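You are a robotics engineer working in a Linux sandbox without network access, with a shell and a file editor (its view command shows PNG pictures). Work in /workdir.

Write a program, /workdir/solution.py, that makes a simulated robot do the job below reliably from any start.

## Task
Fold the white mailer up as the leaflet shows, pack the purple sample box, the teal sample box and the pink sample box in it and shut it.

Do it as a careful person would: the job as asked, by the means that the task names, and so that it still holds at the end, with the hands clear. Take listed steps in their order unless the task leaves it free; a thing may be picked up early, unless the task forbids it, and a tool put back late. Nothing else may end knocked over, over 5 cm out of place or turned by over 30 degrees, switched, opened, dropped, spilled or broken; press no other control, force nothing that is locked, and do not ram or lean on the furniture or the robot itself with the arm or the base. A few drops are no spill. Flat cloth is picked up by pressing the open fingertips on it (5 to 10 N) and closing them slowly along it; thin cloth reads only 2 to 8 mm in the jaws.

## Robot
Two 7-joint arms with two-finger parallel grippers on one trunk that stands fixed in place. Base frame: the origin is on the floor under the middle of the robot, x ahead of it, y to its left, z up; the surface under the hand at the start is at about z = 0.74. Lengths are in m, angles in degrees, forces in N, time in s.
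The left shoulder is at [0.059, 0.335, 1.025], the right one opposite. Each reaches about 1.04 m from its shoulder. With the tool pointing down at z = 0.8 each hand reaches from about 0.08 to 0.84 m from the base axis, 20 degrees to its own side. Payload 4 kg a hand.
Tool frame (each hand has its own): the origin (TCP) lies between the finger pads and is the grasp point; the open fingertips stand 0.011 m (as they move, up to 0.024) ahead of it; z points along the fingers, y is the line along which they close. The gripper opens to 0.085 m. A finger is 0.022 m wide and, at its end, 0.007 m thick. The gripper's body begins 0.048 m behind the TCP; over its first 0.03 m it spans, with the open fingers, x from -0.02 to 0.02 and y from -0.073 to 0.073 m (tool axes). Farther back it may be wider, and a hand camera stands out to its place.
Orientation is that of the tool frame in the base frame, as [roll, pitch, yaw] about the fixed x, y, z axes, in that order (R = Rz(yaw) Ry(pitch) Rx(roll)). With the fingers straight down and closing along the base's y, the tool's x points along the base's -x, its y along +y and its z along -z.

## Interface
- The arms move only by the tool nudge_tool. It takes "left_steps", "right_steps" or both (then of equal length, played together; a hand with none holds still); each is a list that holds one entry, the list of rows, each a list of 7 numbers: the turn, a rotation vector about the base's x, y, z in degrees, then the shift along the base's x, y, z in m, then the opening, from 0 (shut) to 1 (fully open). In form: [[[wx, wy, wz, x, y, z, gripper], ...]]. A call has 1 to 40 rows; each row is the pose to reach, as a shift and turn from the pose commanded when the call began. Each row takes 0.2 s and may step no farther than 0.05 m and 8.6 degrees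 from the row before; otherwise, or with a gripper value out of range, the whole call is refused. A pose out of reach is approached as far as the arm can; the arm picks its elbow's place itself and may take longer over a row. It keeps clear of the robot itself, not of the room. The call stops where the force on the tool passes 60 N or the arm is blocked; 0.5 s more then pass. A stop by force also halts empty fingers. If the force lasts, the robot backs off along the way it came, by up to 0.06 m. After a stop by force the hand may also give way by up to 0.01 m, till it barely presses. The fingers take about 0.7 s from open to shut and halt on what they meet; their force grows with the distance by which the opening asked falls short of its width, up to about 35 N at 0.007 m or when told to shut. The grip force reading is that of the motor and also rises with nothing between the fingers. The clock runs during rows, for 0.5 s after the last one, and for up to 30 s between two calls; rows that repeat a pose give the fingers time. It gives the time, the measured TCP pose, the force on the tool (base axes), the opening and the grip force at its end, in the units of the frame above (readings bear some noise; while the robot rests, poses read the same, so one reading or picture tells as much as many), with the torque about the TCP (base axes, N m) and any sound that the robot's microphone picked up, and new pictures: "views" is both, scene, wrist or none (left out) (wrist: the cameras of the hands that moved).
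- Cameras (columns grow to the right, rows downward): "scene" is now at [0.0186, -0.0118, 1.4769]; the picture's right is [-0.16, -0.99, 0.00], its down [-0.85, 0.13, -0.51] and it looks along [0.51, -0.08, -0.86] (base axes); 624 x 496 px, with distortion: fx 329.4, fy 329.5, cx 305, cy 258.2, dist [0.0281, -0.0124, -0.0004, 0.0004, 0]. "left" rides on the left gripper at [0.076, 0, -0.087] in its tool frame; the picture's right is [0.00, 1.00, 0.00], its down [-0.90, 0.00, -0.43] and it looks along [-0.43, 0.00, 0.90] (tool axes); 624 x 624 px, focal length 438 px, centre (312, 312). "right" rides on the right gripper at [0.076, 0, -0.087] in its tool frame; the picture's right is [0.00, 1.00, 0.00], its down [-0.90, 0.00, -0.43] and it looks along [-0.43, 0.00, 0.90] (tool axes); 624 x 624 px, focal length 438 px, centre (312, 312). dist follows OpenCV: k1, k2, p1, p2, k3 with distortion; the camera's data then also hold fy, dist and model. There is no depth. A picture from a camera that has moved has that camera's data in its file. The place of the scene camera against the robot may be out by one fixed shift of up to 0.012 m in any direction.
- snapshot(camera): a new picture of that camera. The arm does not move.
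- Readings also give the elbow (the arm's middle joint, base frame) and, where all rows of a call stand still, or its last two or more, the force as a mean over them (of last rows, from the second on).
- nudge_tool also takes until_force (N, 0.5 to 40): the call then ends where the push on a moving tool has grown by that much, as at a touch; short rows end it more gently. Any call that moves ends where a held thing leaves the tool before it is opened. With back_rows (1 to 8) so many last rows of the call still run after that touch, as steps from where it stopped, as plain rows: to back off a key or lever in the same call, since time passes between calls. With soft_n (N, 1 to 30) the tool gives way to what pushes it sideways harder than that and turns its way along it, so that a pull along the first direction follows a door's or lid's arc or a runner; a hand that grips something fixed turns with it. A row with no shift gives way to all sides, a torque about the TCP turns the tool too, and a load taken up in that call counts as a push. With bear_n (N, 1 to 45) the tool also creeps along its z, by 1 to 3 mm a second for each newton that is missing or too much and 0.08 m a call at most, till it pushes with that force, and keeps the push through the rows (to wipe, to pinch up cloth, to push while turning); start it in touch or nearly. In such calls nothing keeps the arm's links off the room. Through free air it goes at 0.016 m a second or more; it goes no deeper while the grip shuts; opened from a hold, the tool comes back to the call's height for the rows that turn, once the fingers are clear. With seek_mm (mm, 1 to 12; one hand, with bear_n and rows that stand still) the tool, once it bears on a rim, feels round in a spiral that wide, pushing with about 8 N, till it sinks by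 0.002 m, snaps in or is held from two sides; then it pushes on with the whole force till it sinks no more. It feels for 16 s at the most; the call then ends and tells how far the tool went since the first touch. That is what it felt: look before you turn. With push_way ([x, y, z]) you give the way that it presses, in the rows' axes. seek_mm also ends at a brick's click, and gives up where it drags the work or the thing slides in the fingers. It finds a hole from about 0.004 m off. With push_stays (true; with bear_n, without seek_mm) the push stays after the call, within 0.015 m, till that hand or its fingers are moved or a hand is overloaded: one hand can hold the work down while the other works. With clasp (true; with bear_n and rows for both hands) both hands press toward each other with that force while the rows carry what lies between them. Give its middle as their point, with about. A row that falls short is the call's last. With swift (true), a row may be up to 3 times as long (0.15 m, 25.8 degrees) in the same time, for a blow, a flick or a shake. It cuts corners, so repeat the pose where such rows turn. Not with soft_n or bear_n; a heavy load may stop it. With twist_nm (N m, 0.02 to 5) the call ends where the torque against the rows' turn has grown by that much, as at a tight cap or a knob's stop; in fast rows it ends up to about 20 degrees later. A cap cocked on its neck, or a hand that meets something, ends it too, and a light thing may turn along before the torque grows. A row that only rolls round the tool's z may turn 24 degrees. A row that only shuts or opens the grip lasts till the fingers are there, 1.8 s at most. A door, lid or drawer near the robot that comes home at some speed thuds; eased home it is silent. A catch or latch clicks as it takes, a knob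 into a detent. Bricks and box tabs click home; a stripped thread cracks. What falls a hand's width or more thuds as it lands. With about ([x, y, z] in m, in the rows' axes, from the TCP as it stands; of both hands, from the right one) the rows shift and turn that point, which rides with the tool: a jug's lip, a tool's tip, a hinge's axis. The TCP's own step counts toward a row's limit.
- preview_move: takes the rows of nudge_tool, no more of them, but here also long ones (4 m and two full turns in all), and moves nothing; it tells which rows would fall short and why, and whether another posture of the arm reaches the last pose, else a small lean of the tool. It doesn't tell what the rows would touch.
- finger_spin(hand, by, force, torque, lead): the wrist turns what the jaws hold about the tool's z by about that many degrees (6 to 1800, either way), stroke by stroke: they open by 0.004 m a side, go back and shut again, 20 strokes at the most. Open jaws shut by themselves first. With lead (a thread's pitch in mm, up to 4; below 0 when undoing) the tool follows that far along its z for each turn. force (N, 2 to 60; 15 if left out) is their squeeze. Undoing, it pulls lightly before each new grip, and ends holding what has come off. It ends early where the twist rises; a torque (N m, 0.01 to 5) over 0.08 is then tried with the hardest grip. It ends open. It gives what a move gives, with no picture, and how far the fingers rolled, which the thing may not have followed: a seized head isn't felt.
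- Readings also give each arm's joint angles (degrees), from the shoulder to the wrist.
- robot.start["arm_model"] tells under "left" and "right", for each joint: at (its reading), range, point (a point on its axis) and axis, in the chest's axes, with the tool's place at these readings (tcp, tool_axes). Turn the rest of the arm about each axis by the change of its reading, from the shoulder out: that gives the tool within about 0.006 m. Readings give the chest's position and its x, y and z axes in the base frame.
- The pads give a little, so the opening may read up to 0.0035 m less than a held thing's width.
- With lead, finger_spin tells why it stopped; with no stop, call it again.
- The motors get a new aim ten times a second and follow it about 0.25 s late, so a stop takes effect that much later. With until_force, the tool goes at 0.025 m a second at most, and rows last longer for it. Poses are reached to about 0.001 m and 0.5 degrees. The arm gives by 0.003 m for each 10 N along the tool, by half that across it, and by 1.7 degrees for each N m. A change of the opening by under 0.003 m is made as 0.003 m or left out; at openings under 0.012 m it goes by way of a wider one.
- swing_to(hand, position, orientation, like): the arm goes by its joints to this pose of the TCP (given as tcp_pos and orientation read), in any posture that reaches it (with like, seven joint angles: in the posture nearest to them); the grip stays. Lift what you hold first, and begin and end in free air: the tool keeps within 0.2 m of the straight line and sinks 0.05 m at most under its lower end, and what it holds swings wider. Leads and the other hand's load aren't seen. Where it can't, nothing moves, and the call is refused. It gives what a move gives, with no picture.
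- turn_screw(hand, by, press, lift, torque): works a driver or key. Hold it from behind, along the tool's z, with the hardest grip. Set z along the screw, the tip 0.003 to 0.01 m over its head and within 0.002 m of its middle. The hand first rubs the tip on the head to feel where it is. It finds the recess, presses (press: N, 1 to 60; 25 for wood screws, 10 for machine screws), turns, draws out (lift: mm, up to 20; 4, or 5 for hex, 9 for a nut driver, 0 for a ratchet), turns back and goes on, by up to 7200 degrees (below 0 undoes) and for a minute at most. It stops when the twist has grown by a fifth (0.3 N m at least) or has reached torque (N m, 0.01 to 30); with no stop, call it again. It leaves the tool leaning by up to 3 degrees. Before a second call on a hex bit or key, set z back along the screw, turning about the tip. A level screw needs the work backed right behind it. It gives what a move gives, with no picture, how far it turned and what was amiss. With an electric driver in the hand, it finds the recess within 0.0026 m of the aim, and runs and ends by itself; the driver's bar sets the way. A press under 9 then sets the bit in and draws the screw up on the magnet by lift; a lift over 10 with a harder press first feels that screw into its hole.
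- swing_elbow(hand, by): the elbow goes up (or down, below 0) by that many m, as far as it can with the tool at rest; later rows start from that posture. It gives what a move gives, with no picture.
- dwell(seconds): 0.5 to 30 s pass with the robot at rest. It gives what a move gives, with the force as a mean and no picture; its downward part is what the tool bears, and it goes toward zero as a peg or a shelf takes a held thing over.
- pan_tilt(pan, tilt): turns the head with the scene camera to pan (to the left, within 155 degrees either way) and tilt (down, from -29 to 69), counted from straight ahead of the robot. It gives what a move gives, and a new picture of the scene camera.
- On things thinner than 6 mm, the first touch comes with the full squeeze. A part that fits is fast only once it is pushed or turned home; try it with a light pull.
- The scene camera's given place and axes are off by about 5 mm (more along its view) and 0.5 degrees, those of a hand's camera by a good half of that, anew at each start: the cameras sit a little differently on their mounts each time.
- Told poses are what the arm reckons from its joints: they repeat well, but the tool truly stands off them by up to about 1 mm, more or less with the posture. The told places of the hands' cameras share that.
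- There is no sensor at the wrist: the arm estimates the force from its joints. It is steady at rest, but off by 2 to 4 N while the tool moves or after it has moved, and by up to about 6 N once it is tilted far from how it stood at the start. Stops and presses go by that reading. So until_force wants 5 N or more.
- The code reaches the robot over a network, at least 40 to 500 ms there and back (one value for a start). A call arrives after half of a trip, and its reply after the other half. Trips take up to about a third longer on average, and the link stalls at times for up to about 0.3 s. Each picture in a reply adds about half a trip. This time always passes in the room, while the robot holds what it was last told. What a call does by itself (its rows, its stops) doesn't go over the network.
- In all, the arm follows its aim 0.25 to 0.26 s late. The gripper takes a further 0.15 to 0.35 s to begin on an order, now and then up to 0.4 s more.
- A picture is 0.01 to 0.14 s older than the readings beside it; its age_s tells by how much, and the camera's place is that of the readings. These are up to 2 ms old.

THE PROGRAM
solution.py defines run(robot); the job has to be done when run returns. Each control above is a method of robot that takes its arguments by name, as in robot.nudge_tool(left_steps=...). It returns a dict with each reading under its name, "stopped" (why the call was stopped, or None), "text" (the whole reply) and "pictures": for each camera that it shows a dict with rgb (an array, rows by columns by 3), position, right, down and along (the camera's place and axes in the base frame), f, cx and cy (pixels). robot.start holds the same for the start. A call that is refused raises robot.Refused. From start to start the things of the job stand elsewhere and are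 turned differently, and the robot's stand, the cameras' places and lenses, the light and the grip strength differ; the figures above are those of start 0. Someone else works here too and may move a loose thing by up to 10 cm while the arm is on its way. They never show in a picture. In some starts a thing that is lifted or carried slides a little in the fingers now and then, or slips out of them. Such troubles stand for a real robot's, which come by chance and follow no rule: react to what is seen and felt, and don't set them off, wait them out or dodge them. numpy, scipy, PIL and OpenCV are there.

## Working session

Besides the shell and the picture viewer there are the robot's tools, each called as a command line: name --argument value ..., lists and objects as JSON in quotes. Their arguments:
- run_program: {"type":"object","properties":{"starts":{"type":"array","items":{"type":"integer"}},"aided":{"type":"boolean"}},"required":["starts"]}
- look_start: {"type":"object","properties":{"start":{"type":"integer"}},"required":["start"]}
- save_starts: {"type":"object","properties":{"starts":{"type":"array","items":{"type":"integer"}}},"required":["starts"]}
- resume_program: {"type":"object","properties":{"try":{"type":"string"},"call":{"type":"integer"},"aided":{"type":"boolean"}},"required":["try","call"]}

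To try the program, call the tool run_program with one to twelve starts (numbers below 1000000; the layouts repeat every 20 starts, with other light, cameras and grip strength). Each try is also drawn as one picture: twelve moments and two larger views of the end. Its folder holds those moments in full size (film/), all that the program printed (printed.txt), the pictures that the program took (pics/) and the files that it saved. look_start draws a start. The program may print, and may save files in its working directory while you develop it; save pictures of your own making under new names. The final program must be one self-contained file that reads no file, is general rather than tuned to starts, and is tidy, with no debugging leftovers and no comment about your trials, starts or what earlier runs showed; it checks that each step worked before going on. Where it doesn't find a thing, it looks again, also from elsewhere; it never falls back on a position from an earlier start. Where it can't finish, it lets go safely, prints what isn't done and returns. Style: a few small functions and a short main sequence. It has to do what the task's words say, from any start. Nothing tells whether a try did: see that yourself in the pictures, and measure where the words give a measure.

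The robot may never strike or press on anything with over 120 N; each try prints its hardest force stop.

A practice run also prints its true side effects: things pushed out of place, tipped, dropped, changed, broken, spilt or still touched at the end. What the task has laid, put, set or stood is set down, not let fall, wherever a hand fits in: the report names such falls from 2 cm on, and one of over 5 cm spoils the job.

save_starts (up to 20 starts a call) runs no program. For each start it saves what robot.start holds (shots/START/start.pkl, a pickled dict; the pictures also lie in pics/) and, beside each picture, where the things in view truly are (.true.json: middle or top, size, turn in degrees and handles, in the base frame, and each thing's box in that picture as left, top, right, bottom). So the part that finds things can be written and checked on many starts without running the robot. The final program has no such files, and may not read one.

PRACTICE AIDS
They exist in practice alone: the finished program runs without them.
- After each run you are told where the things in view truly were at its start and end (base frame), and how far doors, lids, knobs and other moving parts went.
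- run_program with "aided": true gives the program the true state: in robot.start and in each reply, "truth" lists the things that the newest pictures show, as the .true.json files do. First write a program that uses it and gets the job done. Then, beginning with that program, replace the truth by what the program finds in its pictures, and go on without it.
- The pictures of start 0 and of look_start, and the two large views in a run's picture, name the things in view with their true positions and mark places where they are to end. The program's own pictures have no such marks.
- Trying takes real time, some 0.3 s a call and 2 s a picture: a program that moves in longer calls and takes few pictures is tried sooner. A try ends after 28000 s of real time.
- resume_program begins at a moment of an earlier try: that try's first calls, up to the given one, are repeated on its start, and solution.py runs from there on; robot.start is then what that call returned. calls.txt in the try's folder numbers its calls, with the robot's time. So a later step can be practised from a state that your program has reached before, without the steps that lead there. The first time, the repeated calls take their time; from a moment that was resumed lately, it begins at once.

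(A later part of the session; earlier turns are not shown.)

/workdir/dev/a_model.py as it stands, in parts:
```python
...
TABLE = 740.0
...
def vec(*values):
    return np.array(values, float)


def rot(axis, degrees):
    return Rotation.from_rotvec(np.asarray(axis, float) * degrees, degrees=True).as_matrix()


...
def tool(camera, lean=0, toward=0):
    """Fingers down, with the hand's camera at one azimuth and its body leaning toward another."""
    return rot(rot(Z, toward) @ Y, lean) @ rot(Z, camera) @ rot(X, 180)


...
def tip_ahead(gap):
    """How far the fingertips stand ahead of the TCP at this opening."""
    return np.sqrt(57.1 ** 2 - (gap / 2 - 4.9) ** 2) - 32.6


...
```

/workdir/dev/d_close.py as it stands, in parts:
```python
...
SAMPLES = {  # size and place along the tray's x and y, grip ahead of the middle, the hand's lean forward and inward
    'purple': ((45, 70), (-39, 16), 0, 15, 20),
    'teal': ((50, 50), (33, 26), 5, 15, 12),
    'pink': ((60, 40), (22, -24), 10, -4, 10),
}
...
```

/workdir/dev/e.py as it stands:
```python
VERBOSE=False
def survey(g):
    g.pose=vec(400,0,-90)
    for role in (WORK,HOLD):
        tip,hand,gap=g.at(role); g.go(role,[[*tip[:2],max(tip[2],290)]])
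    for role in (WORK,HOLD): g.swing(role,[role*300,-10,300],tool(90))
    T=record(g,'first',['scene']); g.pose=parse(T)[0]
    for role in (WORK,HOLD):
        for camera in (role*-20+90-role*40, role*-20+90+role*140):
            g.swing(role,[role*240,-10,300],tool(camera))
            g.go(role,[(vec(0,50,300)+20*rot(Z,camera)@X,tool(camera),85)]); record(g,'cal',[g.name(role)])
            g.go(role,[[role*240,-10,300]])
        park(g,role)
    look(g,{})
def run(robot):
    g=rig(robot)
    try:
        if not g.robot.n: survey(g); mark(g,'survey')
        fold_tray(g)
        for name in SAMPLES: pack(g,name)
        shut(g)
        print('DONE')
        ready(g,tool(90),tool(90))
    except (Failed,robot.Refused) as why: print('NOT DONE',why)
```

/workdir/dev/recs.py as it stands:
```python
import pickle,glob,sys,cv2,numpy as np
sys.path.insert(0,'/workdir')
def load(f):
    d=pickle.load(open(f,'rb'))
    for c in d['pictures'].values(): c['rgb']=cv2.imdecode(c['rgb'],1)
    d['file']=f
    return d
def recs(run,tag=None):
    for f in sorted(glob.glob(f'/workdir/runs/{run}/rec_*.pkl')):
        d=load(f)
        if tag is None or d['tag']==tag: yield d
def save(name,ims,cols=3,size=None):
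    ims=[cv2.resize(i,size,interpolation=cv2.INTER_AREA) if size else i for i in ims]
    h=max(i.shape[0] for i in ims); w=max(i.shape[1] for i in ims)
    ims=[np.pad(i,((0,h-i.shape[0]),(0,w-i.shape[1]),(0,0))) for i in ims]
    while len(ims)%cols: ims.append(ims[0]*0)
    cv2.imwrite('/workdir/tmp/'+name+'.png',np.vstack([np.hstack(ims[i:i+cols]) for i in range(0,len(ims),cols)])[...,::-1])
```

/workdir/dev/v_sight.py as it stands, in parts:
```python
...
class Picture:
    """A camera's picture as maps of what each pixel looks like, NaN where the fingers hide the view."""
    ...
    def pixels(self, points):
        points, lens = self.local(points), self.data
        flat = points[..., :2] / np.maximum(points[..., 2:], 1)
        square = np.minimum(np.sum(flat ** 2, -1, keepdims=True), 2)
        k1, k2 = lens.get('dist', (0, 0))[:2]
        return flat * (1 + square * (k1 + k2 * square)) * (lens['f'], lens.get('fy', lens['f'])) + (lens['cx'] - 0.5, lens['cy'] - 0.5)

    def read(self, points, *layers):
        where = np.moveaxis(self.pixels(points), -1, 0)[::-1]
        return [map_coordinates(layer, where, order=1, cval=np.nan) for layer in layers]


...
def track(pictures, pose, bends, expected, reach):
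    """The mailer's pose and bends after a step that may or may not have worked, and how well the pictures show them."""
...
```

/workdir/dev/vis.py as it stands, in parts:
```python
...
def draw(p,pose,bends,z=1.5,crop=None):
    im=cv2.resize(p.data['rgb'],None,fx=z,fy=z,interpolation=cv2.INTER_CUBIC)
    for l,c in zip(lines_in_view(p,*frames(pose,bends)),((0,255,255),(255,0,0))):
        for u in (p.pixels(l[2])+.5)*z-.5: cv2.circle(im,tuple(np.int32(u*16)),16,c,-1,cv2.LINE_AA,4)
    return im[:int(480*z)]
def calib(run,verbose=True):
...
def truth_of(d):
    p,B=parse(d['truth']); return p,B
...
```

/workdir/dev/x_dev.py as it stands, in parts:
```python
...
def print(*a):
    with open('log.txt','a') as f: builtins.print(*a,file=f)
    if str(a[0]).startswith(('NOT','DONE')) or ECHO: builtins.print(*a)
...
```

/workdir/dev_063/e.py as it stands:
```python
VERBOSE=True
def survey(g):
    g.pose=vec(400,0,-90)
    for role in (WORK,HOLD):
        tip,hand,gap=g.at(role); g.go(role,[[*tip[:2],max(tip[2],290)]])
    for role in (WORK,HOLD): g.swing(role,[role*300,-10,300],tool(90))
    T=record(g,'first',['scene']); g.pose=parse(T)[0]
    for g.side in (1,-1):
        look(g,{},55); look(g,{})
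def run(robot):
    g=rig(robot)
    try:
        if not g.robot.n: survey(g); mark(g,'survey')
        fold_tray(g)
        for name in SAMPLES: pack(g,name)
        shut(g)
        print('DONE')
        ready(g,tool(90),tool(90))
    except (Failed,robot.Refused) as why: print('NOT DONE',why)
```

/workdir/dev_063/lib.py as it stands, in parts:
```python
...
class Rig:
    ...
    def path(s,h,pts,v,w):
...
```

```bash
cd /workdir; cat > dev/w_samples.py <<'EOF'


# ---------------------------------------------------------------- seeing the samples

THICK = 17
SIZES = {'purple': (45, 70), 'teal': (50, 50), 'pink': (60, 40)}
TINTS = {'purple': -0.48 - 0.25j, 'teal': 0.37 - 0.8j, 'pink': -0.25 + 0.22j}  # green + brown * j
COMPASS = rot(Z, np.arange(0, 360, 10)[:, None])[:, :2, 0].T


def patches(picture, name):
    """Outlines of the patches that have a sample's colour."""
    share = (picture.green + 1j * picture.brown) / TINTS[name]
    mask = np.uint8((share.real > 0.45) & (abs(share.imag) < 0.4 * share.real))
    mask = cv2.morphologyEx(mask, cv2.MORPH_OPEN, np.ones((3, 3), np.uint8))
    outlines = cv2.findContours(mask, cv2.RETR_EXTERNAL, cv2.CHAIN_APPROX_SIMPLE)[0]
    return [outline[:, 0] for outline in outlines if cv2.contourArea(outline) > 400]


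def corners(name, x, y, yaw, z):
    """The corners of a level sample box, whose lid is a little wider than its bottom."""
    half = np.array(SIZES[name]) / 2
    box = [(*(half - inset) * (a, b), up) for a in (-1, 1) for b in (-1, 1) for inset, up in ((0, THICK), (0, 9), (1.2, 0))]
    return box @ rot(Z, yaw).T + (x, y, z)


def fit_sample(picture, name, outline, height, loose):
    """Misfit, x, y, yaw and height of the box that fills an outline; a loose one may be off the given height."""
    sight = vec(*(outline.mean(0) - (picture.data['cx'], picture.data['cy'])) / picture.data['f'], 1) @ picture.axes
    depth = (height + THICK / 2 - picture.eye[2]) / min(sight[2], -0.1)
    extent = (outline @ COMPASS).max(0) + 0.5
    def misfits(values):
        over = (extent - (picture.pixels(corners(name, *values)) @ COMPASS).max(0)) * depth / picture.data['f']
        return np.r_[np.where(over > 0, over, np.arcsinh(over)), (values[3] - height) * (0.1 if loose else 10)]
    fits = [least_squares(misfits, [*(picture.eye + depth * sight)[:2], yaw, height], max_nfev=12) for yaw in (0, 45, 90, 135)]
    best = min(fits, key=lambda fit: fit.cost)
    return np.sqrt(np.mean(best.fun ** 2)), *best.x


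def sightings(pictures, name, height, loose=False):
    """All that may be this sample, the best fit first."""
    return sorted(fit_sample(picture, name, outline, height, loose) for picture in pictures for outline in patches(picture, name))
EOF
sed -i 's#dev/v_sight.py#dev/v_sight.py dev/w_samples.py#' dev/mk; dev/mk dev/e.py
cat > /tmp/s.py <<'EOF'
import sys; sys.path.insert(0,'/workdir/dev')
from vis import *
for run in sys.argv[1:]:
    R,M,P,pose=calib(run); last={}
    for i,d in enumerate(R):
        last.update(d['truth'])
        if d['tag'] in('first',) : continue
        for h,c in d['pictures'].items():
            if h=='scene': continue
            try: p=Picture(c,M[h],d['tag'] in('cal','look') or d['tag'][-2:] in('50','60'))
            except Failed: print(i,'no table'); continue
            for n in SIZES:
                if d['tag'] not in('cal','look') and not d['tag'].startswith(n): continue
                if d['tag']=='look' and not 15<i<38: continue
                t=last.get(n+' sample box'); ct=np.array(t['centre'])*1000; t0=time.time()
                o=''
                for f in sightings([p],n,ct[2]-8.5,d['tag'].endswith('carried')):
                    e=np.r_[f[1:3],f[4]+8.5]-ct; per=90 if n=='teal' else 180
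                    ey=(f[3]-t['yaw']-(90 if n=='purple' else 0)+per/2)%per-per/2
                    o+=f" r{f[0]:.2f} {e} {ey:.1f};" if np.linalg.norm(e)<30 else f" (r{f[0]:.1f} far)"
                if o: print(i,d['tag'],h[0],n[:2],o,f'{time.time()-t0:.1f}s')
EOF
OMP_NUM_THREADS=1 python3 /tmp/s.py 065_start33 | sed 's/  */ /g'
```

```text
065_start33 err [-0.7 -0.2 -0.1] L [-1.5 -1.7 2.6] [ 0.5 -1.5 0.1] R [ 0.9 -0.9 -4.9] [ 0.1 0.1 -1.6] [870.5 853.8] 1.0s
1 cal r pu r1.28 [ 0.5 1.1 -0. ] -3.6; 0.0s
1 cal r te r1.78 [ 0.3 0.1 -0. ] -0.7; 0.0s
2 cal r te r1.82 [ 0.6 -1.2 -0. ] 0.2; r2.95 [ 2. -14.8 -0. ] 2.9; (r74.7 far) 0.1s
4 cal l te r0.75 [-2.7 0.7 -0. ] 0.3; 0.0s
4 cal l pi (r2.8 far) 0.0s
16 look l te (r18.6 far) 0.0s
16 look l pi r1.09 [ 0.7 -3.4 -0. ] 1.4; 0.0s
16 look r pu r1.55 [ 2.5 2.6 -0. ] -1.6; 0.0s
17 purple150 l pu r0.45 [-1.4 0.8 -0. ] -0.2; 0.0s
18 purple60 l pu r0.27 [-1.2 1. -0. ] -0.2; 0.0s
19 purple17 l pu r0.12 [-1.5 1.4 -0. ] -0.3; 0.0s
20 purplegripped l pu r0.42 [-1.8 1.6 -0. ] 0.8; 0.0s
21 purplecarried l pu r2.12 [-9.1 -1.2 8.4] -7.9; 0.0s
22 purpleplaced l pu r0.56 [-1.2 0.8 -0. ] 0.1; 0.0s
23 look l pu r1.78 [ -2.9 -10.1 -0. ] 2.6; r2.77 [-11.4 -15.1 -0. ] 69.9; 0.1s
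23 look l te (r19.3 far) 0.0s
23 look l pi r0.99 [ 0.6 -3.8 -0. ] 1.6; 0.0s
23 look r pu r1.10 [ 0.8 1.1 -0. ] 0.1; r2.68 [ 5.2 21.3 -0. ] -71.7; 0.1s
24 teal150 l te r0.35 [-2. 0.1 -0. ] -0.0; 0.0s
25 teal60 l te r0.25 [-1.7 0.4 -0. ] 0.0; 0.0s
26 teal17 l te r0.12 [-0.9 0.7 0. ] -0.2; 0.0s
27 tealgripped l te r0.42 [-0.7 0.6 -0. ] -0.2; 0.0s
28 tealcarried l te (r3.3 far) 0.0s
29 tealplaced l te (r14.4 far) 0.0s
30 look l pu r1.77 [ -3.2 -10. -0. ] 2.5; r2.77 [-11. -15. -0.] 70.0; 0.1s
30 look l te r0.29 [-0.6 0. -0. ] -0.0; (r20.4 far) 0.0s
30 look l pi r0.85 [ 0.6 -3.3 -0. ] 1.6; 0.0s
30 look r pu r1.12 [ 1. 1.1 -0. ] -0.4; r2.68 [ 5. 21.7 -0. ] -71.6; 0.1s
30 look r te r1.10 [ 0.7 0.1 -0. ] -0.4; r2.90 [18.7 21.4 -0. ] 14.0; 0.0s
31 pink150 r pi r0.26 [ 0.3 -0.9 0. ] 0.7; 0.0s
32 pink60 r pi r0.21 [ 0.1 -0.7 0. ] 0.6; 0.0s
33 pink17 r pi r0.14 [ 0.4 -0.7 0. ] 0.3; 0.0s
34 pinkgripped r pi r4.81 [ 2.9 -3.1 0.4] -1.0; 0.0s
35 pinkcarried r pi r2.12 [-10.3 6.7 18.6] 20.5; 0.0s
36 pinkplaced r pi r0.62 [ 1.6 -0.7 -0. ] 0.7; 0.0s
37 look l pu r1.76 [ -3.5 -10.3 -0. ] 1.9; r2.78 [-11.5 -14.8 -0. ] 70.1; 0.1s
37 look l te r0.24 [-0.7 0.2 -0. ] 0.0; (r19.4 far) 0.0s
37 look l pi r0.62 [-2.1 -1. 0. ] -0.5; 0.0s
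37 look r pu r1.31 [ 0.6 0.8 -0. ] 2.0; 0.0s
37 look r te r1.14 [ 0.2 0.2 -0. ] -0.6; r2.91 [17.7 21.4 -0. ] 14.4; 0.0s
37 look r pi r0.82 [ 0.4 2. -0. ] 0.6; 0.0s
```

```bash
cd /workdir; python3 - <<'EOF'
import re
s=open('dev/w_samples.py').read()
s=s.replace("""    mask = cv2.morphologyEx(mask, cv2.MORPH_OPEN, np.ones((3, 3), np.uint8))
""","""    for change, width in ((cv2.MORPH_CLOSE, 5), (cv2.MORPH_OPEN, 5)):
        mask = cv2.morphologyEx(mask, change, np.ones((width, width), np.uint8))
""")
open('dev/w_samples.py','w').write(s)
EOF
dev/mk dev/e.py; dev/py <<'EOF'
from vis import *
R,M,P,pose=calib('065_start33'); ims=[]
for i,h,n in((1,'right','purple'),(1,'right','teal'),(23,'right','purple'),(34,'right','pink'),(37,'right','pink'),(35,'right','pink')):
    p=Picture(R[i]['pictures'][h],M[h]); im=p.data['rgb']
    O=patches(p,n); o=max(O,key=cv2.contourArea); c=o.mean(0).astype(int); w=int(np.ptp(o,axis=0).max()*.75)+8
    share=(p.green+1j*p.brown)/TINTS[n]; m=(share.real>.45)&(abs(share.imag)<.4*share.real)
    a=im.copy(); a[m]=255
    for x in (im,a):
        x=np.pad(x,((300,300),(300,300),(0,0)))[c[1]+300-w:c[1]+300+w,c[0]+300-w:c[0]+300+w]
        ims.append(cv2.resize(x,(360,360),interpolation=cv2.INTER_NEAREST))
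save('a',ims,4)
EOF
```

```text
065_start33 err [-0.7 -0.2 -0.1] L [-1.5 -1.7  2.6] [ 0.5 -1.5  0.1] R [ 0.9 -0.9 -4.9] [ 0.1  0.1 -1.6] [870.5 853.8] 1.0s
```

View /workdir/tmp/a.png

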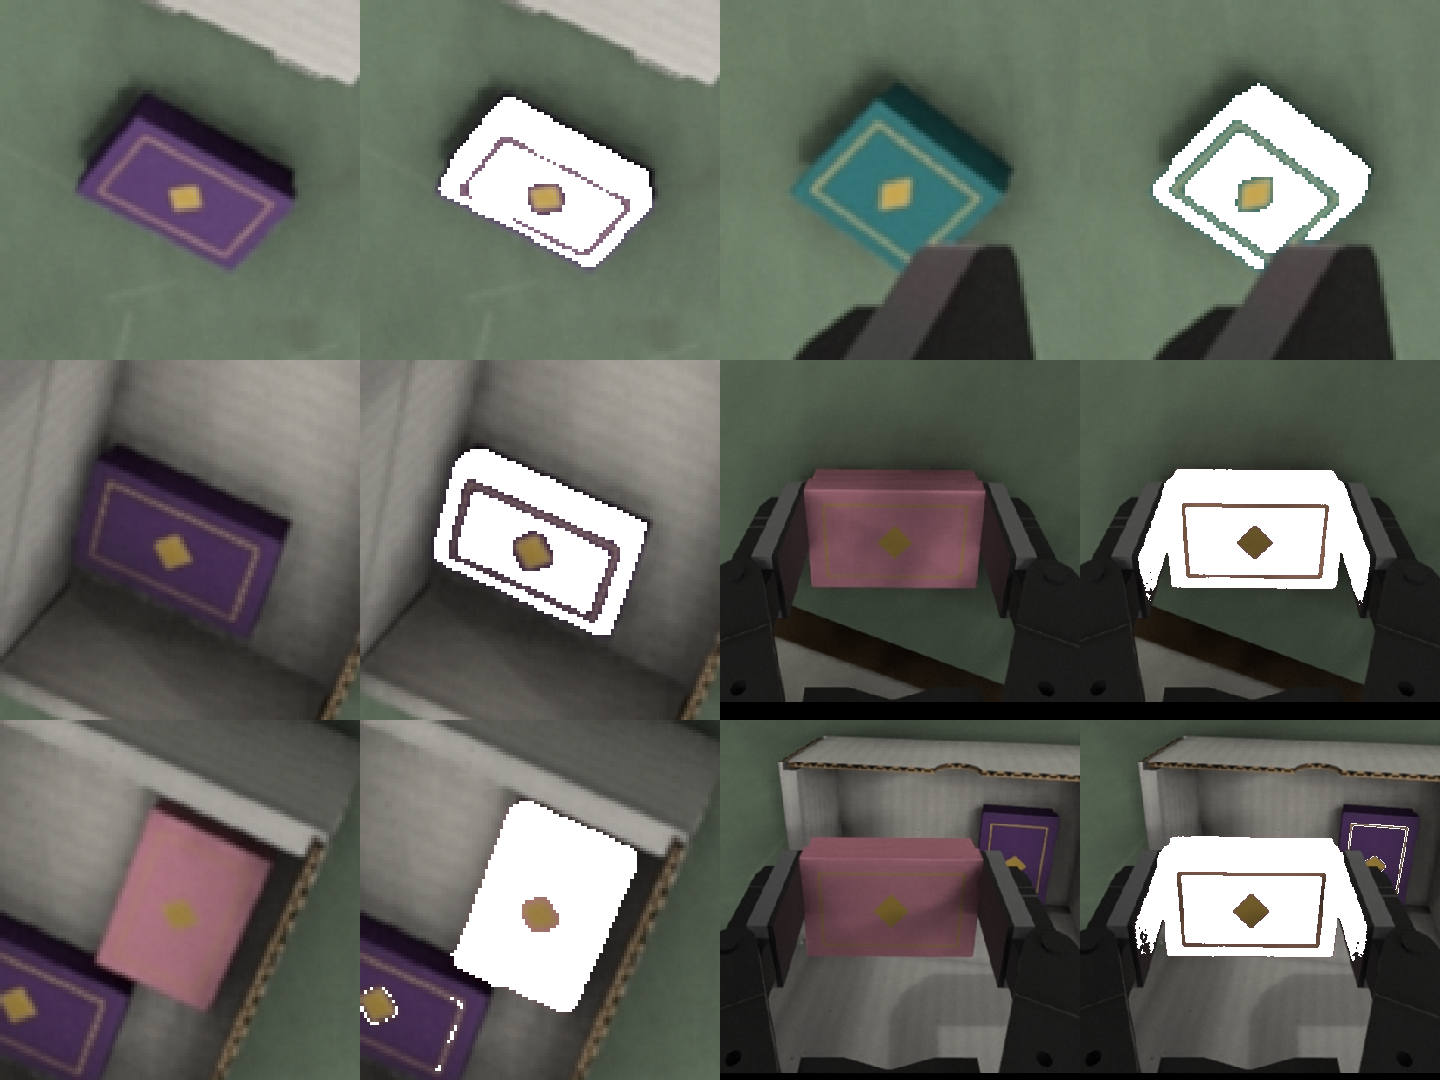

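```bash
cd /workdir; dev/py <<'EOF'
from vis import *
for run in sorted(glob.glob('/workdir/runs/06[345]*')):
    o={}
    for f in sorted(glob.glob(run+'/rec_*.pkl')):
        d=pickle.load(open(f,'rb'))
        for n in SIZES:
            if d['tag'] in(n+'gripped',n+'carried'):
                h=list(d['pictures'])[0]; t=d['truth'].get(n+' sample box')
                if not t: continue
                p,R=d['hands'][h]; o.setdefault(n,[]).append((np.array(t['centre'])*1000-p)@R); 
                if d['tag'].endswith('carried'): o[n].append(t['tilt'])
    print(run[-11:],' | '.join(f"{n[:2]} {v[0]} d{v[1]-v[0]} t{v[2]}" if len(v)>2 else f"{n[:2]} -" for n,v in o.items()))
EOF
cat runs/065_start33/printed.txt; grep -n -i "thud\|LEFT" runs/065_start33/log.txt | tail -12; sed -n '/teal/,/## teal/p' runs/065_start33/log.txt | cut -c1-170
```

```text
/063_start0 pu [-0.5  0.4 18.8] d[-0.5 -1.6  0.2] t0 | te [-5.6  0.3 19.5] d[-0.3 -1.4 -0.4] t0 | pi [-8.4  0.  18.4] d[-0.9 -0.3  1.5] t2
063_start11 pu [-0.2 -0.7 20.8] d[1.1 0.1 0.6] t0 | te [-6.3  0.1 21.1] d[ 0.8 -0.2 -1.2] t1 | pi [-9.1 -0.2 18.3] d[ 0.1 -0.2  0.6] t0
/063_start2 pu [-0.8 -0.2 20.9] d[-0.6  0.7  0.4] t4 | te [-6.9  0.4 20.6] d[ 1.1 -0.2  0.4] t0 | pi [-7.7  0.8 18.2] d[ 0.2 -0.3 -0.3] t0
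/063_start5 pu [-1.1  0.3 21.7] d[-0.1 -0.4 -0.7] t0 | te [-5.9 -0.2 20.8] d[ 0.3 -0.1  0.2] t1 | pi [-8.5  0.  18.6] d[ 0.  -0.   0.1] t0
/064_start2 pu [-1.3 -0.2 20.6] d[-0.7  0.6 -0. ] t23 | te [-5.6  0.6 19.7] d[ 0.4 -0.3 -0.9] t12 | pi [-11.4   0.1  15.8] d[-0.5  0.3 -1.1] t10
065_start21 pu [-0.8  0.3 20.5] d[ 0.3 -0.3  0.4] t20 | te [-6.  -0.4 18.4] d[ 0.2  0.2 -0.3] t12 | pi [-8.  20.5 29.5] d[-272.9 -168.   118.8] t0
065_start33 pu [-0.1 -0.1 22.5] d[-0.4 -0.  -0.2] t20 | te [-6.2  0.1 18.3] d[  5.8 258.5  72. ] t0 | pi [-9.4 -0.1 17.8] d[-0.1 -0.1  0.3] t10
065_start39 pu [ 0.8  0.  20.6] d[-1.1 -0.  -0.4] t20 | te [-5.4  0.5 21. ] d[-0.2 -0.   0.6] t12 | pi [-8.8  0.4 17.3] d[ 0.5 -0.6 -0.6] t10
DONE
15:   ! 97 nudge_tool left hand out of reach, : row 11 (row 11: joint 6, 7 at its end (1 is at the shoulder); short by 0.007 m and 2.0 degrees)
20:   ! 118 nudge_tool stopped in row 3 (left hand): LEFT; RESET
27:   ! 154 nudge_tool stopped in row 3 (right hand): LEFT; RESET
34:   ! 190 nudge_tool stopped in row 3 (left hand): LEFT; RESET
39:   ! 211 nudge_tool stopped in row 3 (left hand): LEFT; RESET
56:   ! 264 nudge_tool stopped in row 6 (right hand): LEFT; RESET
73:   ! 324 nudge_tool stopped in row 15 (left hand): LEFT; RESET
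96:   ! 395 swing_to heard: thud | stopped (left hand): LEFT; RESET
teal [217.8 152.4   8. ] 111 [3, 3, 2, 3]
   q [  6  44 -25  66  34  71  99]
   [986] gripped L p[211.8 150.2   5.4] e[-1.3 -0.4 -0.6] F[ 1.8 -0.8 -1.1] g49
   [988] lifted L p[212.8 149.5 156.1] e[-0.3 -1.1  0.1] F[ 2.3 -0.8 -1.6] g49
   ! 395 swing_to heard: thud | stopped (left hand): LEFT; RESET
   q [ -22   23  -29  111    2   37 -144]
   [1002] carried L p[-31.7 -39.5 124.8] e[-0.5  0.5 -0.2] F[ 0.6 -1.4 -0.6] g40
   [1006] down L p[-31.6  21.9  16.1] e[-0.4  0.9  0.5] F[ 1.4 -0.8  1. ] g40
  T look 1034s [ 445.7   72.  -113. ]  
  IN  purple [-38.5  16.6  11. ] 90 t0
## teal 413
```

```bash
cd /workdir; dev/py <<'EOF'
from vis import *
np.set_printoptions(precision=2)
for run in sorted(glob.glob('/workdir/runs/06[345]*')):
    for f in sorted(glob.glob(run+'/rec_*.pkl')):
        d=pickle.load(open(f,'rb'))
        if d['tag'] in('pinkgripped','pinkcarried'):
            d=load(f); h=list(d['pictures'])[0]
            try: p=Picture(d['pictures'][h],np.zeros(6))
            except Failed: print('no table'); continue
            P,R=d['hands'][h]; o=''
            for nm,q in(('pad',(0,30,0)),('pad',(0,-30,5)),('top',(-5,18,11)),('front',(10.5,10,14))):
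                g_,b_,l_=p.read((P+R@q)[None],p.green,p.brown,p.light); s=(g_+1j*b_)[0]/TINTS['pink']
                o+=f" {nm} {s.real:.2f} {s.imag:+.2f} l{l_[0]:.2f}"
            print(run[-11:],d['tag'][4:7],o)
EOF
```

```text
/063_start0 gri  pad 0.65 -0.07 l0.30 pad 0.56 -0.03 l0.34 top 1.05 +0.01 l0.66 front 1.09 -0.14 l0.58
/063_start0 car  pad 0.65 -0.01 l0.30 pad 0.37 +0.05 l0.39 top 1.07 +0.00 l0.51 front 1.14 -0.05 l0.71
063_start11 gri  pad 0.65 -0.01 l0.40 pad 0.80 -0.06 l0.39 top 0.94 -0.00 l1.08 front 1.08 -0.14 l0.54
063_start11 car  pad 0.59 -0.03 l0.30 pad 0.58 -0.13 l0.34 top 1.08 -0.03 l0.63 front 1.12 -0.09 l0.83
/063_start2 gri  pad 0.69 +0.04 l0.37 pad 0.68 -0.06 l0.36 top 1.06 -0.02 l0.91 front 1.04 -0.06 l1.15
/063_start2 car  pad 0.78 -0.14 l0.31 pad 0.43 +0.17 l0.32 top 1.07 +0.03 l0.74 front 1.07 -0.07 l0.99
/063_start5 gri  pad 0.73 -0.07 l0.45 pad 0.83 +0.07 l0.35 top 0.97 -0.05 l0.88 front 1.09 -0.05 l0.61
/063_start5 car  pad 0.75 -0.00 l0.28 pad 0.62 -0.13 l0.45 top 1.06 +0.02 l0.56 front 1.16 -0.12 l0.75
/064_start2 gri  pad 0.61 +0.06 l0.40 pad 0.60 -0.06 l0.38 top 1.08 -0.03 l0.93 front 1.09 -0.08 l0.83
/064_start2 car  pad 0.67 -0.01 l0.31 pad 0.54 -0.03 l0.33 top 1.08 -0.05 l0.70 front 1.10 -0.10 l0.66
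065_start21 gri  pad 0.64 -0.21 l0.35 pad -0.15 +0.08 l0.76 top 1.06 -0.70 l0.82 front 1.04 -0.35 l0.83
065_start21 car  pad -0.08 -0.01 l0.43 pad -0.04 +0.10 l0.85 top -0.06 -0.08 l0.36 front -0.44 -0.37 l0.78
065_start33 gri  pad 0.79 -0.03 l0.37 pad 0.64 -0.08 l0.41 top 1.09 +0.01 l0.89 front 1.09 -0.10 l0.64
065_start33 car  pad 0.66 +0.01 l0.30 pad 0.55 -0.02 l0.35 top 1.10 -0.01 l0.68 front 1.17 -0.10 l0.89
065_start39 gri  pad 0.72 -0.03 l0.42 pad 0.82 -0.04 l0.38 top 1.02 -0.06 l1.17 front 1.07 -0.04 l0.76
065_start39 car  pad 0.75 -0.01 l0.28 pad 0.07 +0.02 l0.30 top 1.08 -0.03 l0.68 front 1.05 -0.05 l1.04
```

```bash
cd /workdir; dev/py <<'EOF'
from vis import *
ims=[]
for run in ('065_start33','065_start39'):
    R,M,P,pose=calib(run); d=R[-1]; tp,B=truth_of(d); b={**d['bends'],**d['extra'],**B}; print({k:round(v) for k,v in b.items()})
    P=[Picture(c,M[h],True) for h,c in d['pictures'].items() if h!='scene']
    po,be,q=track(P,d['pose'],d['bends'],d['extra'],28); print(po-tp,{k:round(v) for k,v in be.items()},q)
    for p in P:
        c=p.pixels(vec(*tp[:2],790)).astype(int); z=2.2
        for st in ((tp,b),):
            im=draw(p,*st,z=z); ims.append(np.pad(im,((400,400),(400,400),(0,0)))[int(c[1]*z)+400-330:int(c[1]*z)+400+330,int(c[0]*z)+400-330:int(c[0]*z)+400+330])
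save('a',ims,2)
EOF
```

```text
065_start33 err [-0.7 -0.2 -0.1] L [-1.5 -1.7  2.6] [ 0.5 -1.5  0.1] R [ 0.9 -0.9 -4.9] [ 0.1  0.1 -1.6] [870.5 853.8] 1.0s
{'floor': 0, 'front': 90, 'back': 91, 'lid': 92, 'tuck': 88, 'right front ear': 90, 'right back ear': 90, 'right outer': 90, 'right top': 92, 'right inner': 88, 'right wing': 97, 'left front ear': 90, 'left back ear': 90, 'left outer': 90, 'left top': 93, 'left inner': 86, 'left wing': 100}
[-1.7  0.1  0.2] {'floor': 0, 'front': 90, 'back': 90, 'lid': 84, 'tuck': 90, 'right front ear': 90, 'right back ear': 90, 'right outer': 90, 'right top': 93, 'right inner': 86, 'right wing': 97, 'left front ear': 90, 'left back ear': 90, 'left outer': 90, 'left top': 93, 'left inner': 86, 'left wing': 100} 0.8090074679849113
065_start39 err [ 0.  -0.3 -0.1] L [-0.1 -2.9 -4.6] [ 1.  -0.3 -0.5] R [-1.8  1.3 -1.1] [-0.2  0.1  0.2] [872.8 857.7] 1.1s
{'floor': 0, 'front': 90, 'back': 91, 'lid': 92, 'tuck': 88, 'right front ear': 90, 'right back ear': 90, 'right outer': 90, 'right top': 91, 'right inner': 88, 'right wing': 98, 'left front ear': 90, 'left back ear': 90, 'left outer': 90, 'left top': 93, 'left inner': 87, 'left wing': 98}
[-1.4 -0.1 -0.1] {'floor': 0, 'front': 90, 'back': 90, 'lid': 83, 'tuck': 90, 'right front ear': 90, 'right back ear': 90, 'right outer': 90, 'right top': 93, 'right inner': 86, 'right wing': 98, 'left front ear': 90, 'left back ear': 90, 'left outer': 90, 'left top': 93, 'left inner': 86, 'left wing': 98} 0.8116959079910457
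```

View /workdir/tmp/a.png

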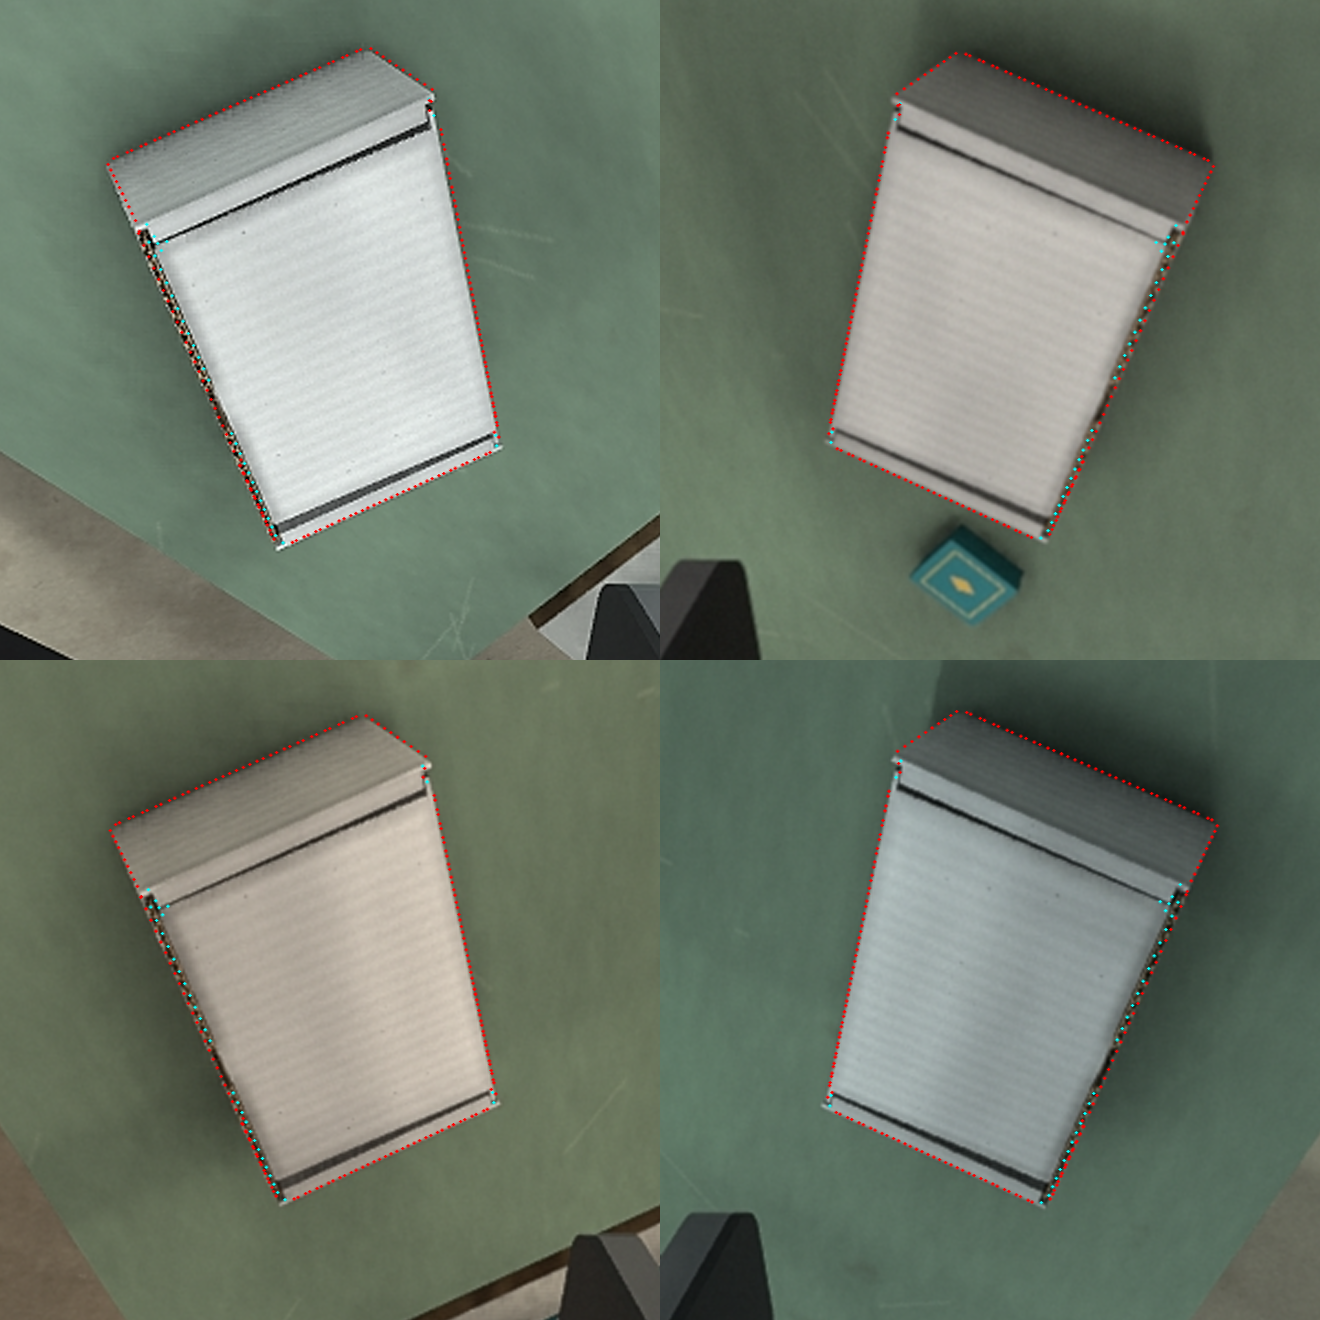

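```bash
cd /workdir; cp -r dev dev_065; cat > dev/w_samples.py <<'EOF'


def flush(pictures, pose):
    """Whether each camera sees the dark slit along the far side of the lid, which a lid that stands up would hide."""
    turn, origin = rot(Z, pose[2]), vec(*pose[:2], TABLE)
    def slit(picture):
        far = -np.sign((picture.eye - origin) @ turn[:, 0])
        probes = np.array([[(far * x, y, 64) for y in range(-42, -20, 3)] for x in np.arange(72, 84.1, 0.5)])
        light = picture.read(probes @ turn.T + origin, picture.light)[0].mean(1)
        return light.min() / min(light[:light.argmin() + 1].max(), light[light.argmin():].max())
    return all(slit(picture) < 0.8 for picture in pictures)


# ---------------------------------------------------------------- seeing the samples

THICK = 17
SIZES = {'purple': (45, 70), 'teal': (50, 50), 'pink': (60, 40)}
TINTS = {'purple': -0.48 - 0.25j, 'teal': 0.37 - 0.8j, 'pink': -0.25 + 0.22j}  # how green + how brown * j
BOX = ((0, THICK), (0, 9), (1.2, 0))  # rectangles that make up a shape: how far inside the box's rim, and how high
PRINT = ((6, THICK),)
COMPASS = rot(Z, np.arange(0, 360, 10)[:, None])[:, :2, 0].T


def patches(picture, name, shape):
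    """Outlines of the patches that have a sample's colour: whole boxes, or what the printed frame encloses."""
    share = (picture.green + 1j * picture.brown) / TINTS[name]
    mask = np.uint8((share.real > 0.45) & (abs(share.imag) < 0.4 * share.real))
    for change in (cv2.MORPH_CLOSE, cv2.MORPH_OPEN) if shape == BOX else ():
        mask = cv2.morphologyEx(mask, change, np.ones((5, 5), np.uint8))
    outlines = cv2.findContours(mask, cv2.RETR_LIST, cv2.CHAIN_APPROX_SIMPLE)[0]
    return [outline[:, 0] for outline in outlines if cv2.contourArea(outline, True) < -400]


def fit_shape(picture, name, outline, shape, turn, origin):
    """Misfit, place and yaw of a sample that fills an outline and lies on the plane of this frame, or near it."""
    points = np.array([(*(np.array(SIZES[name]) / 2 - inset) * (x, y), z) for inset, z in shape for x in (-1, 1) for y in (-1, 1)])
    lens, eye = picture.data, (picture.eye - origin) @ turn
    sight = vec(*(outline.mean(0) - (lens['cx'], lens['cy'])) / lens['f'], 1) @ picture.axes @ turn
    depth = (THICK - eye[2]) / min(sight[2], -0.1)
    extent = (outline @ COMPASS).max(0) + 0.5
    def misfits(values):
        pixels = picture.pixels((points @ rot(Z, values[3]).T + values[:3]) @ turn.T + origin)
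        over = (extent - (pixels @ COMPASS).max(0)) * depth / lens['f']
        return np.r_[np.maximum(over, np.arcsinh(over)), values[2] * (10 if shape == BOX else 0.05)]
    fits = [least_squares(misfits, [*(eye + depth * sight)[:2], 0, yaw], max_nfev=12) for yaw in (0, 45, 90, 135)]
    best = min(fits, key=lambda fit: fit.cost)
    return np.sqrt(np.mean(best.fun ** 2)), best.x[:3], best.x[3]


def sight_sample(pictures, name, shape, turn, origin):
    """Place and yaw of the patch that fits a sample best, or None if none fits."""
    fits = [fit_shape(picture, name, outline, shape, turn, origin)
            for picture in pictures for outline in patches(picture, name, shape)]
    return min([*fits, (2.2,)], key=lambda fit: fit[0])[1:] or None
EOF
dev/mk dev/e.py; dev/py <<'EOF'
from vis import *
np.set_printoptions(precision=1)
S.SAMPLES
for run in ['065_start33','065_start39','065_start21','063_start0','063_start5','063_start2','063_start11']:
    R,M,P,pose=calib(run,False)
    for d in R:
        for n in SIZES:
            if d['tag'] in(n+'gripped',n+'carried'):
                h=list(d['pictures'])[0]; p=Picture(d['pictures'][h],M[h]); P,H=d['hands'][h]
                size,_,ahead,lean,_=SAMPLES[n]; tip=P+H[:,2]*tip_ahead(size[0]-10)
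                turn=H@tool(270,lean,270).T; origin=tip+turn@(0,ahead,-6)
                t=d['truth'].get(n+' sample box'); tr=(np.array(t['centre'])*1000-origin)@turn-[0,0,8.5]
                fits=sorted([fit_shape(p,n,o,PRINT,turn,origin) for o in patches(p,n,PRINT)],key=lambda f:f[0])
                print(run[-7:],d['tag'],tr,' '.join(f"r{f[0]:.2f} {f[1]} {(f[2]+45)%90-45:.1f};" for f in fits[:2]))
    for d in [d for d in R if d['tag']=='look'][-3:]:
        if run>'065':
            P=[Picture(c,M[h],True) for h,c in d['pictures'].items() if h!='scene']; print('  flush',flush(P,truth_of(d)[0]),truth_of(d)[1].get('lid'))
EOF
```

```text
start33 purplegripped [ 0.1 -0.1 -1.9] r0.12 [ 0.3 10.2 -7.3] 0.3; r1.15 [  1.1 -27.8  16.7] 1.8;
start33 purplecarried [ 0.1  0.2 -1.6] r0.11 [ 0.1  7.4 -7.8] 0.0; r1.14 [  0.1 -30.3  16.2] -1.0;
start33 tealgripped [-0.1 -0.   3.1] r0.34 [-1.   5.6 -0.4] -0.3; r1.83 [ -2.2 -38.4  24. ] -4.9;
start33 tealcarried [-258.6   13.   -67.9] r2.32 [ 64.6 -11.1   9.1] -35.5;
start33 pinkgripped [ 0.1 -0.5 -0.1] r0.17 [-0.7  4.2 -5.6] -0.5; r1.78 [ -1.9 -31.7  41.1] -3.5;
start33 pinkcarried [ 0.2 -0.3 -0.4] r0.17 [-1.   4.7 -5.7] -0.6; r1.75 [ -1.9 -30.8  38.5] -3.1;
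  flush False 50.9
  flush False 71.0
  flush True 91.5
start39 purplegripped [-0.  -1.4 -0.3] r0.11 [ 0.4  9.5 -7.9] -0.2; r1.08 [  0.7 -31.3  18.2] 0.9;
start39 purplecarried [-0.  -0.4  0.4] r0.11 [-0.5 10.4 -8.1] -0.2; r1.40 [ -0.5 -32.   19.3] 3.4;
start39 tealgripped [-0.5 -0.2  0.4] r0.34 [-1.4 10.3 -6.1] 0.2; r1.71 [ -2.3 -37.7  22. ] -4.1;
start39 tealcarried [-0.4  0.2 -0.2] r0.28 [-1.3  9.1 -5.7] -0.0; r1.71 [  0.2 -38.4  22. ] 4.4;
start39 pinkgripped [-0.4 -1.   0.5] r0.18 [-0.9  2.4 -4.6] 0.8; r1.86 [  0.1 -30.7  40.1] 2.1;
start39 pinkcarried [ 0.2 -1.5  1.1] r0.19 [-2.   3.1 -4.3] 0.7; r1.73 [ -1.3 -29.5  37.1] 1.4;
  flush False 51.0
  flush False 72.8
  flush True 91.5
start21 purplegripped [-0.3  0.1  0.2] r0.11 [ 0.   6.8 -6.4] 0.3; r1.25 [ -0.3 -32.4  17.3] -0.4;
start21 purplecarried [ 0.  -0.1 -0.3] r0.12 [-1.8  7.2 -6.7] 0.1; r1.30 [ -2.3 -32.4  17. ] -0.7;
start21 tealgripped [ 0.4 -0.2  3. ] r0.34 [-1.7  4.3 -0.4] 0.0; r1.93 [ -3.6 -41.6  23.7] -5.3;
start21 tealcarried [ 0.2 -0.5  3.3] r0.29 [-1.9  5.1 -0.6] 0.1; r1.91 [ -0.5 -40.8  23.6] 5.4;
start21 pinkgripped [-20.5  -2.6 -11.7] r1.97 [-14.  -25.6  19.6] -3.3; r2.38 [ -96.    95.  -162.5] 5.5;
start21 pinkcarried [ 147.5  261.4 -149.3] 
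  flush False 50.8
  flush False 72.1
  flush True 91.5
_start0 purplegripped [-0.4 -0.6  1.8] r0.10 [-0.6  7.9 -3.1] -0.3; r1.20 [ -1.  -27.6  19.4] 0.2;
_start0 purplecarried [ 1.2 -0.   1.7] r0.10 [-1.4  5.9 -3.3] -0.1; r1.19 [ -1.9 -29.7  19.5] 0.2;
_start0 tealgripped [-0.3 -0.4  1.8] r0.29 [-1.2  9.9 -3.8] 0.3; r1.78 [ -0.4 -35.5  23.2] 4.4;
_start0 tealcarried [ 1.  -0.2  2.3] r0.32 [-1.4  6.6 -3.1] -0.3; r1.78 [ -3.2 -37.6  23. ] -4.2;
_start0 pinkgripped [-0.  -1.4 -0.6] r0.16 [-1.7  5.3 -7.7] 0.5; r1.77 [ -3.2 -29.7  34.3] -1.5;
_start0 pinkcarried [ 0.3 -0.6 -2.2] r0.25 [-1.7  6.1 -9.7] 0.1; r1.68 [ -5.4 -28.6  31. ] 1.8;
_start5 purplegripped [-0.3  0.7 -0.9] r0.10 [ 0.4 10.3 -7.3] 0.1; r1.06 [  0.7 -27.1  18. ] 0.9;
_start5 purplecarried [ 0.1  0.6 -0.2] r0.11 [ 2.3 11.2 -7.1] -0.0; r1.06 [  2.5 -26.4  18.4] 0.9;
_start5 tealgripped [0.2 0.3 0.7] r0.31 [ 2.3  8.7 -3.6] 0.0; r1.68 [  3.7 -34.7  23.3] 4.3;
_start5 tealcarried [0.3 0.  0.4] r0.30 [ 2.   8.2 -3.7] -0.0; r1.62 [  3.1 -34.4  22.3] 4.3;
_start5 pinkgripped [-0.  -1.4 -0.9] r0.17 [-2.7  5.2 -9. ] -0.3; r1.79 [ -2.1 -32.4  39.1] 2.8;
_start5 pinkcarried [ 0.  -1.4 -1. ] r1.96 [ -4.4 -32.6  35.1] 1.2;
_start2 purplegripped [ 0.2  0.2 -0.1] r0.52 [-0.9  9.9 -6.9] 1.0; r1.18 [ -0.4 -26.9  18.2] 1.8;
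_start2 purplecarried [-0.5  0.9 -0.4] r0.50 [-2.   9.9 -7.3] 1.0; r1.18 [ -2.  -27.2  18. ] -0.7;
_start2 tealgripped [-0.4  1.2  1. ] r0.29 [-2.1 12.2 -7.1] -0.3; r1.64 [ -2.  -34.2  22.3] -4.2;
_start2 tealcarried [-0.2  0.2  0.3] r0.29 [-2.7 11.5 -7.4] -0.3; r1.60 [ -2.5 -34.   21.6] -3.8;
_start2 pinkgripped [-0.8 -2.1 -0.4] r0.15 [ 0.5  2.8 -5.2] -0.2; r1.87 [  1.3 -30.4  37.9] 1.4;
_start2 pinkcarried [-0.5 -2.3 -0.1] r0.15 [ 1.5  2.7 -5.1] -0.1; r2.18 [  1.3 -32.6  38.9] 4.1;
start11 purplegripped [ 0.7 -0.4 -0.2] r0.14 [ 1.  10.3 -8.7] 0.1; r1.19 [  1.1 -29.5  16.4] -1.2;
start11 purplecarried [ 0.7 -1.3 -1.1] r0.11 [-0.1 10.  -9.4] -0.0; r1.18 [ -0.3 -30.1  16.3] -1.4;
start11 tealgripped [-0.1  0.7  0.5] r0.36 [-1.   9.7 -4.6] 0.4; r1.82 [  0.2 -37.1  21.8] 4.0;
start11 tealcarried [ 0.2 -0.4  1.4] r0.31 [-0.3  8.  -4.2] 0.4; r1.78 [ -1.7 -38.6  22. ] -4.7;
start11 pinkgripped [ 0.2 -0.7 -0.5] r0.16 [-0.3  5.1 -7.6] 0.6; r1.97 [ -0.3 -30.9  39.1] -0.7;
start11 pinkcarried [ 0.4 -0.9 -1.2] r0.17 [-0.3  5.  -7.5] 0.4; r2.30 [ -2.2 -34.5  36.6] -2.8;
```

```bash
cd /workdir; dev/py <<'EOF'
from vis import *
np.set_printoptions(precision=2)
import collections; A=collections.defaultdict(list)
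for run in ['065_start33','065_start39','065_start21','063_start0','063_start5','063_start2','063_start11']:
    R,M,P,pose=calib(run,False)
    for d in R:
        for n in SIZES:
            if d['tag'] in(n+'17',n+'60',n+'150'):
                h=list(d['pictures'])[0]; p=Picture(d['pictures'][h],M[h]*[1,1,0,1,1,1]); O=sorted(patches(p,n,PRINT),key=cv2.contourArea)[::-1]
                if len(O)<2: continue
                o=[]
                for c in O[:2]:
                    ray=np.c_[(c+.5-312)/p.data['f'],np.ones(len(c))]@p.axes; q=p.eye+ray*((757-p.eye[2])/ray[:,2:]); o.append(sorted(cv2.minAreaRect(np.float32(q[:,:2]))[1]))
                A[n,d['tag'][len(n):]].append(np.r_[o[0],o[1],M[h][2]])
for k,v in sorted(A.items()): print(k,np.mean(v,0),np.std(v,0),len(v))
print(np.array(A['purple','17']))
EOF
```

```text
('pink', '150') [43.31 61.08 27.39 46.35  0.21] [0.52 0.61 0.33 0.4  3.07] 6
('pink', '17') [45.74 58.64 26.91 45.12 -3.02] [0.38 0.54 0.33 0.46 1.88] 2
('pink', '60') [45.17 61.14 27.66 46.35 -0.2 ] [1.9  1.19 0.52 0.85 3.01] 7
('purple', '150') [45.5  73.37 30.73 53.3   0.82] [0.6  1.12 0.43 0.87 2.95] 7
('purple', '17') [46.13 82.34 32.07 55.24 -0.03] [1.55 2.84 1.1  2.09 3.27] 3
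('purple', '60') [45.65 78.37 31.25 54.13  0.82] [1.15 4.52 0.74 1.41 2.95] 7
('teal', '150') [51.15 54.8  33.87 37.1   0.82] [0.66 0.64 0.49 0.81 2.95] 7
('teal', '17') [51.47 65.08 34.97 38.87 -0.03] [1.93 2.68 1.55 1.48 3.27] 3
('teal', '60') [50.95 59.03 34.56 37.7   0.82] [1.24 1.65 0.96 1.   2.95] 7
[[46.65 82.8  32.61 56.22  2.63]
 [44.03 78.65 30.53 52.33 -4.64]
 [47.72 85.56 33.06 57.16  1.91]]
```

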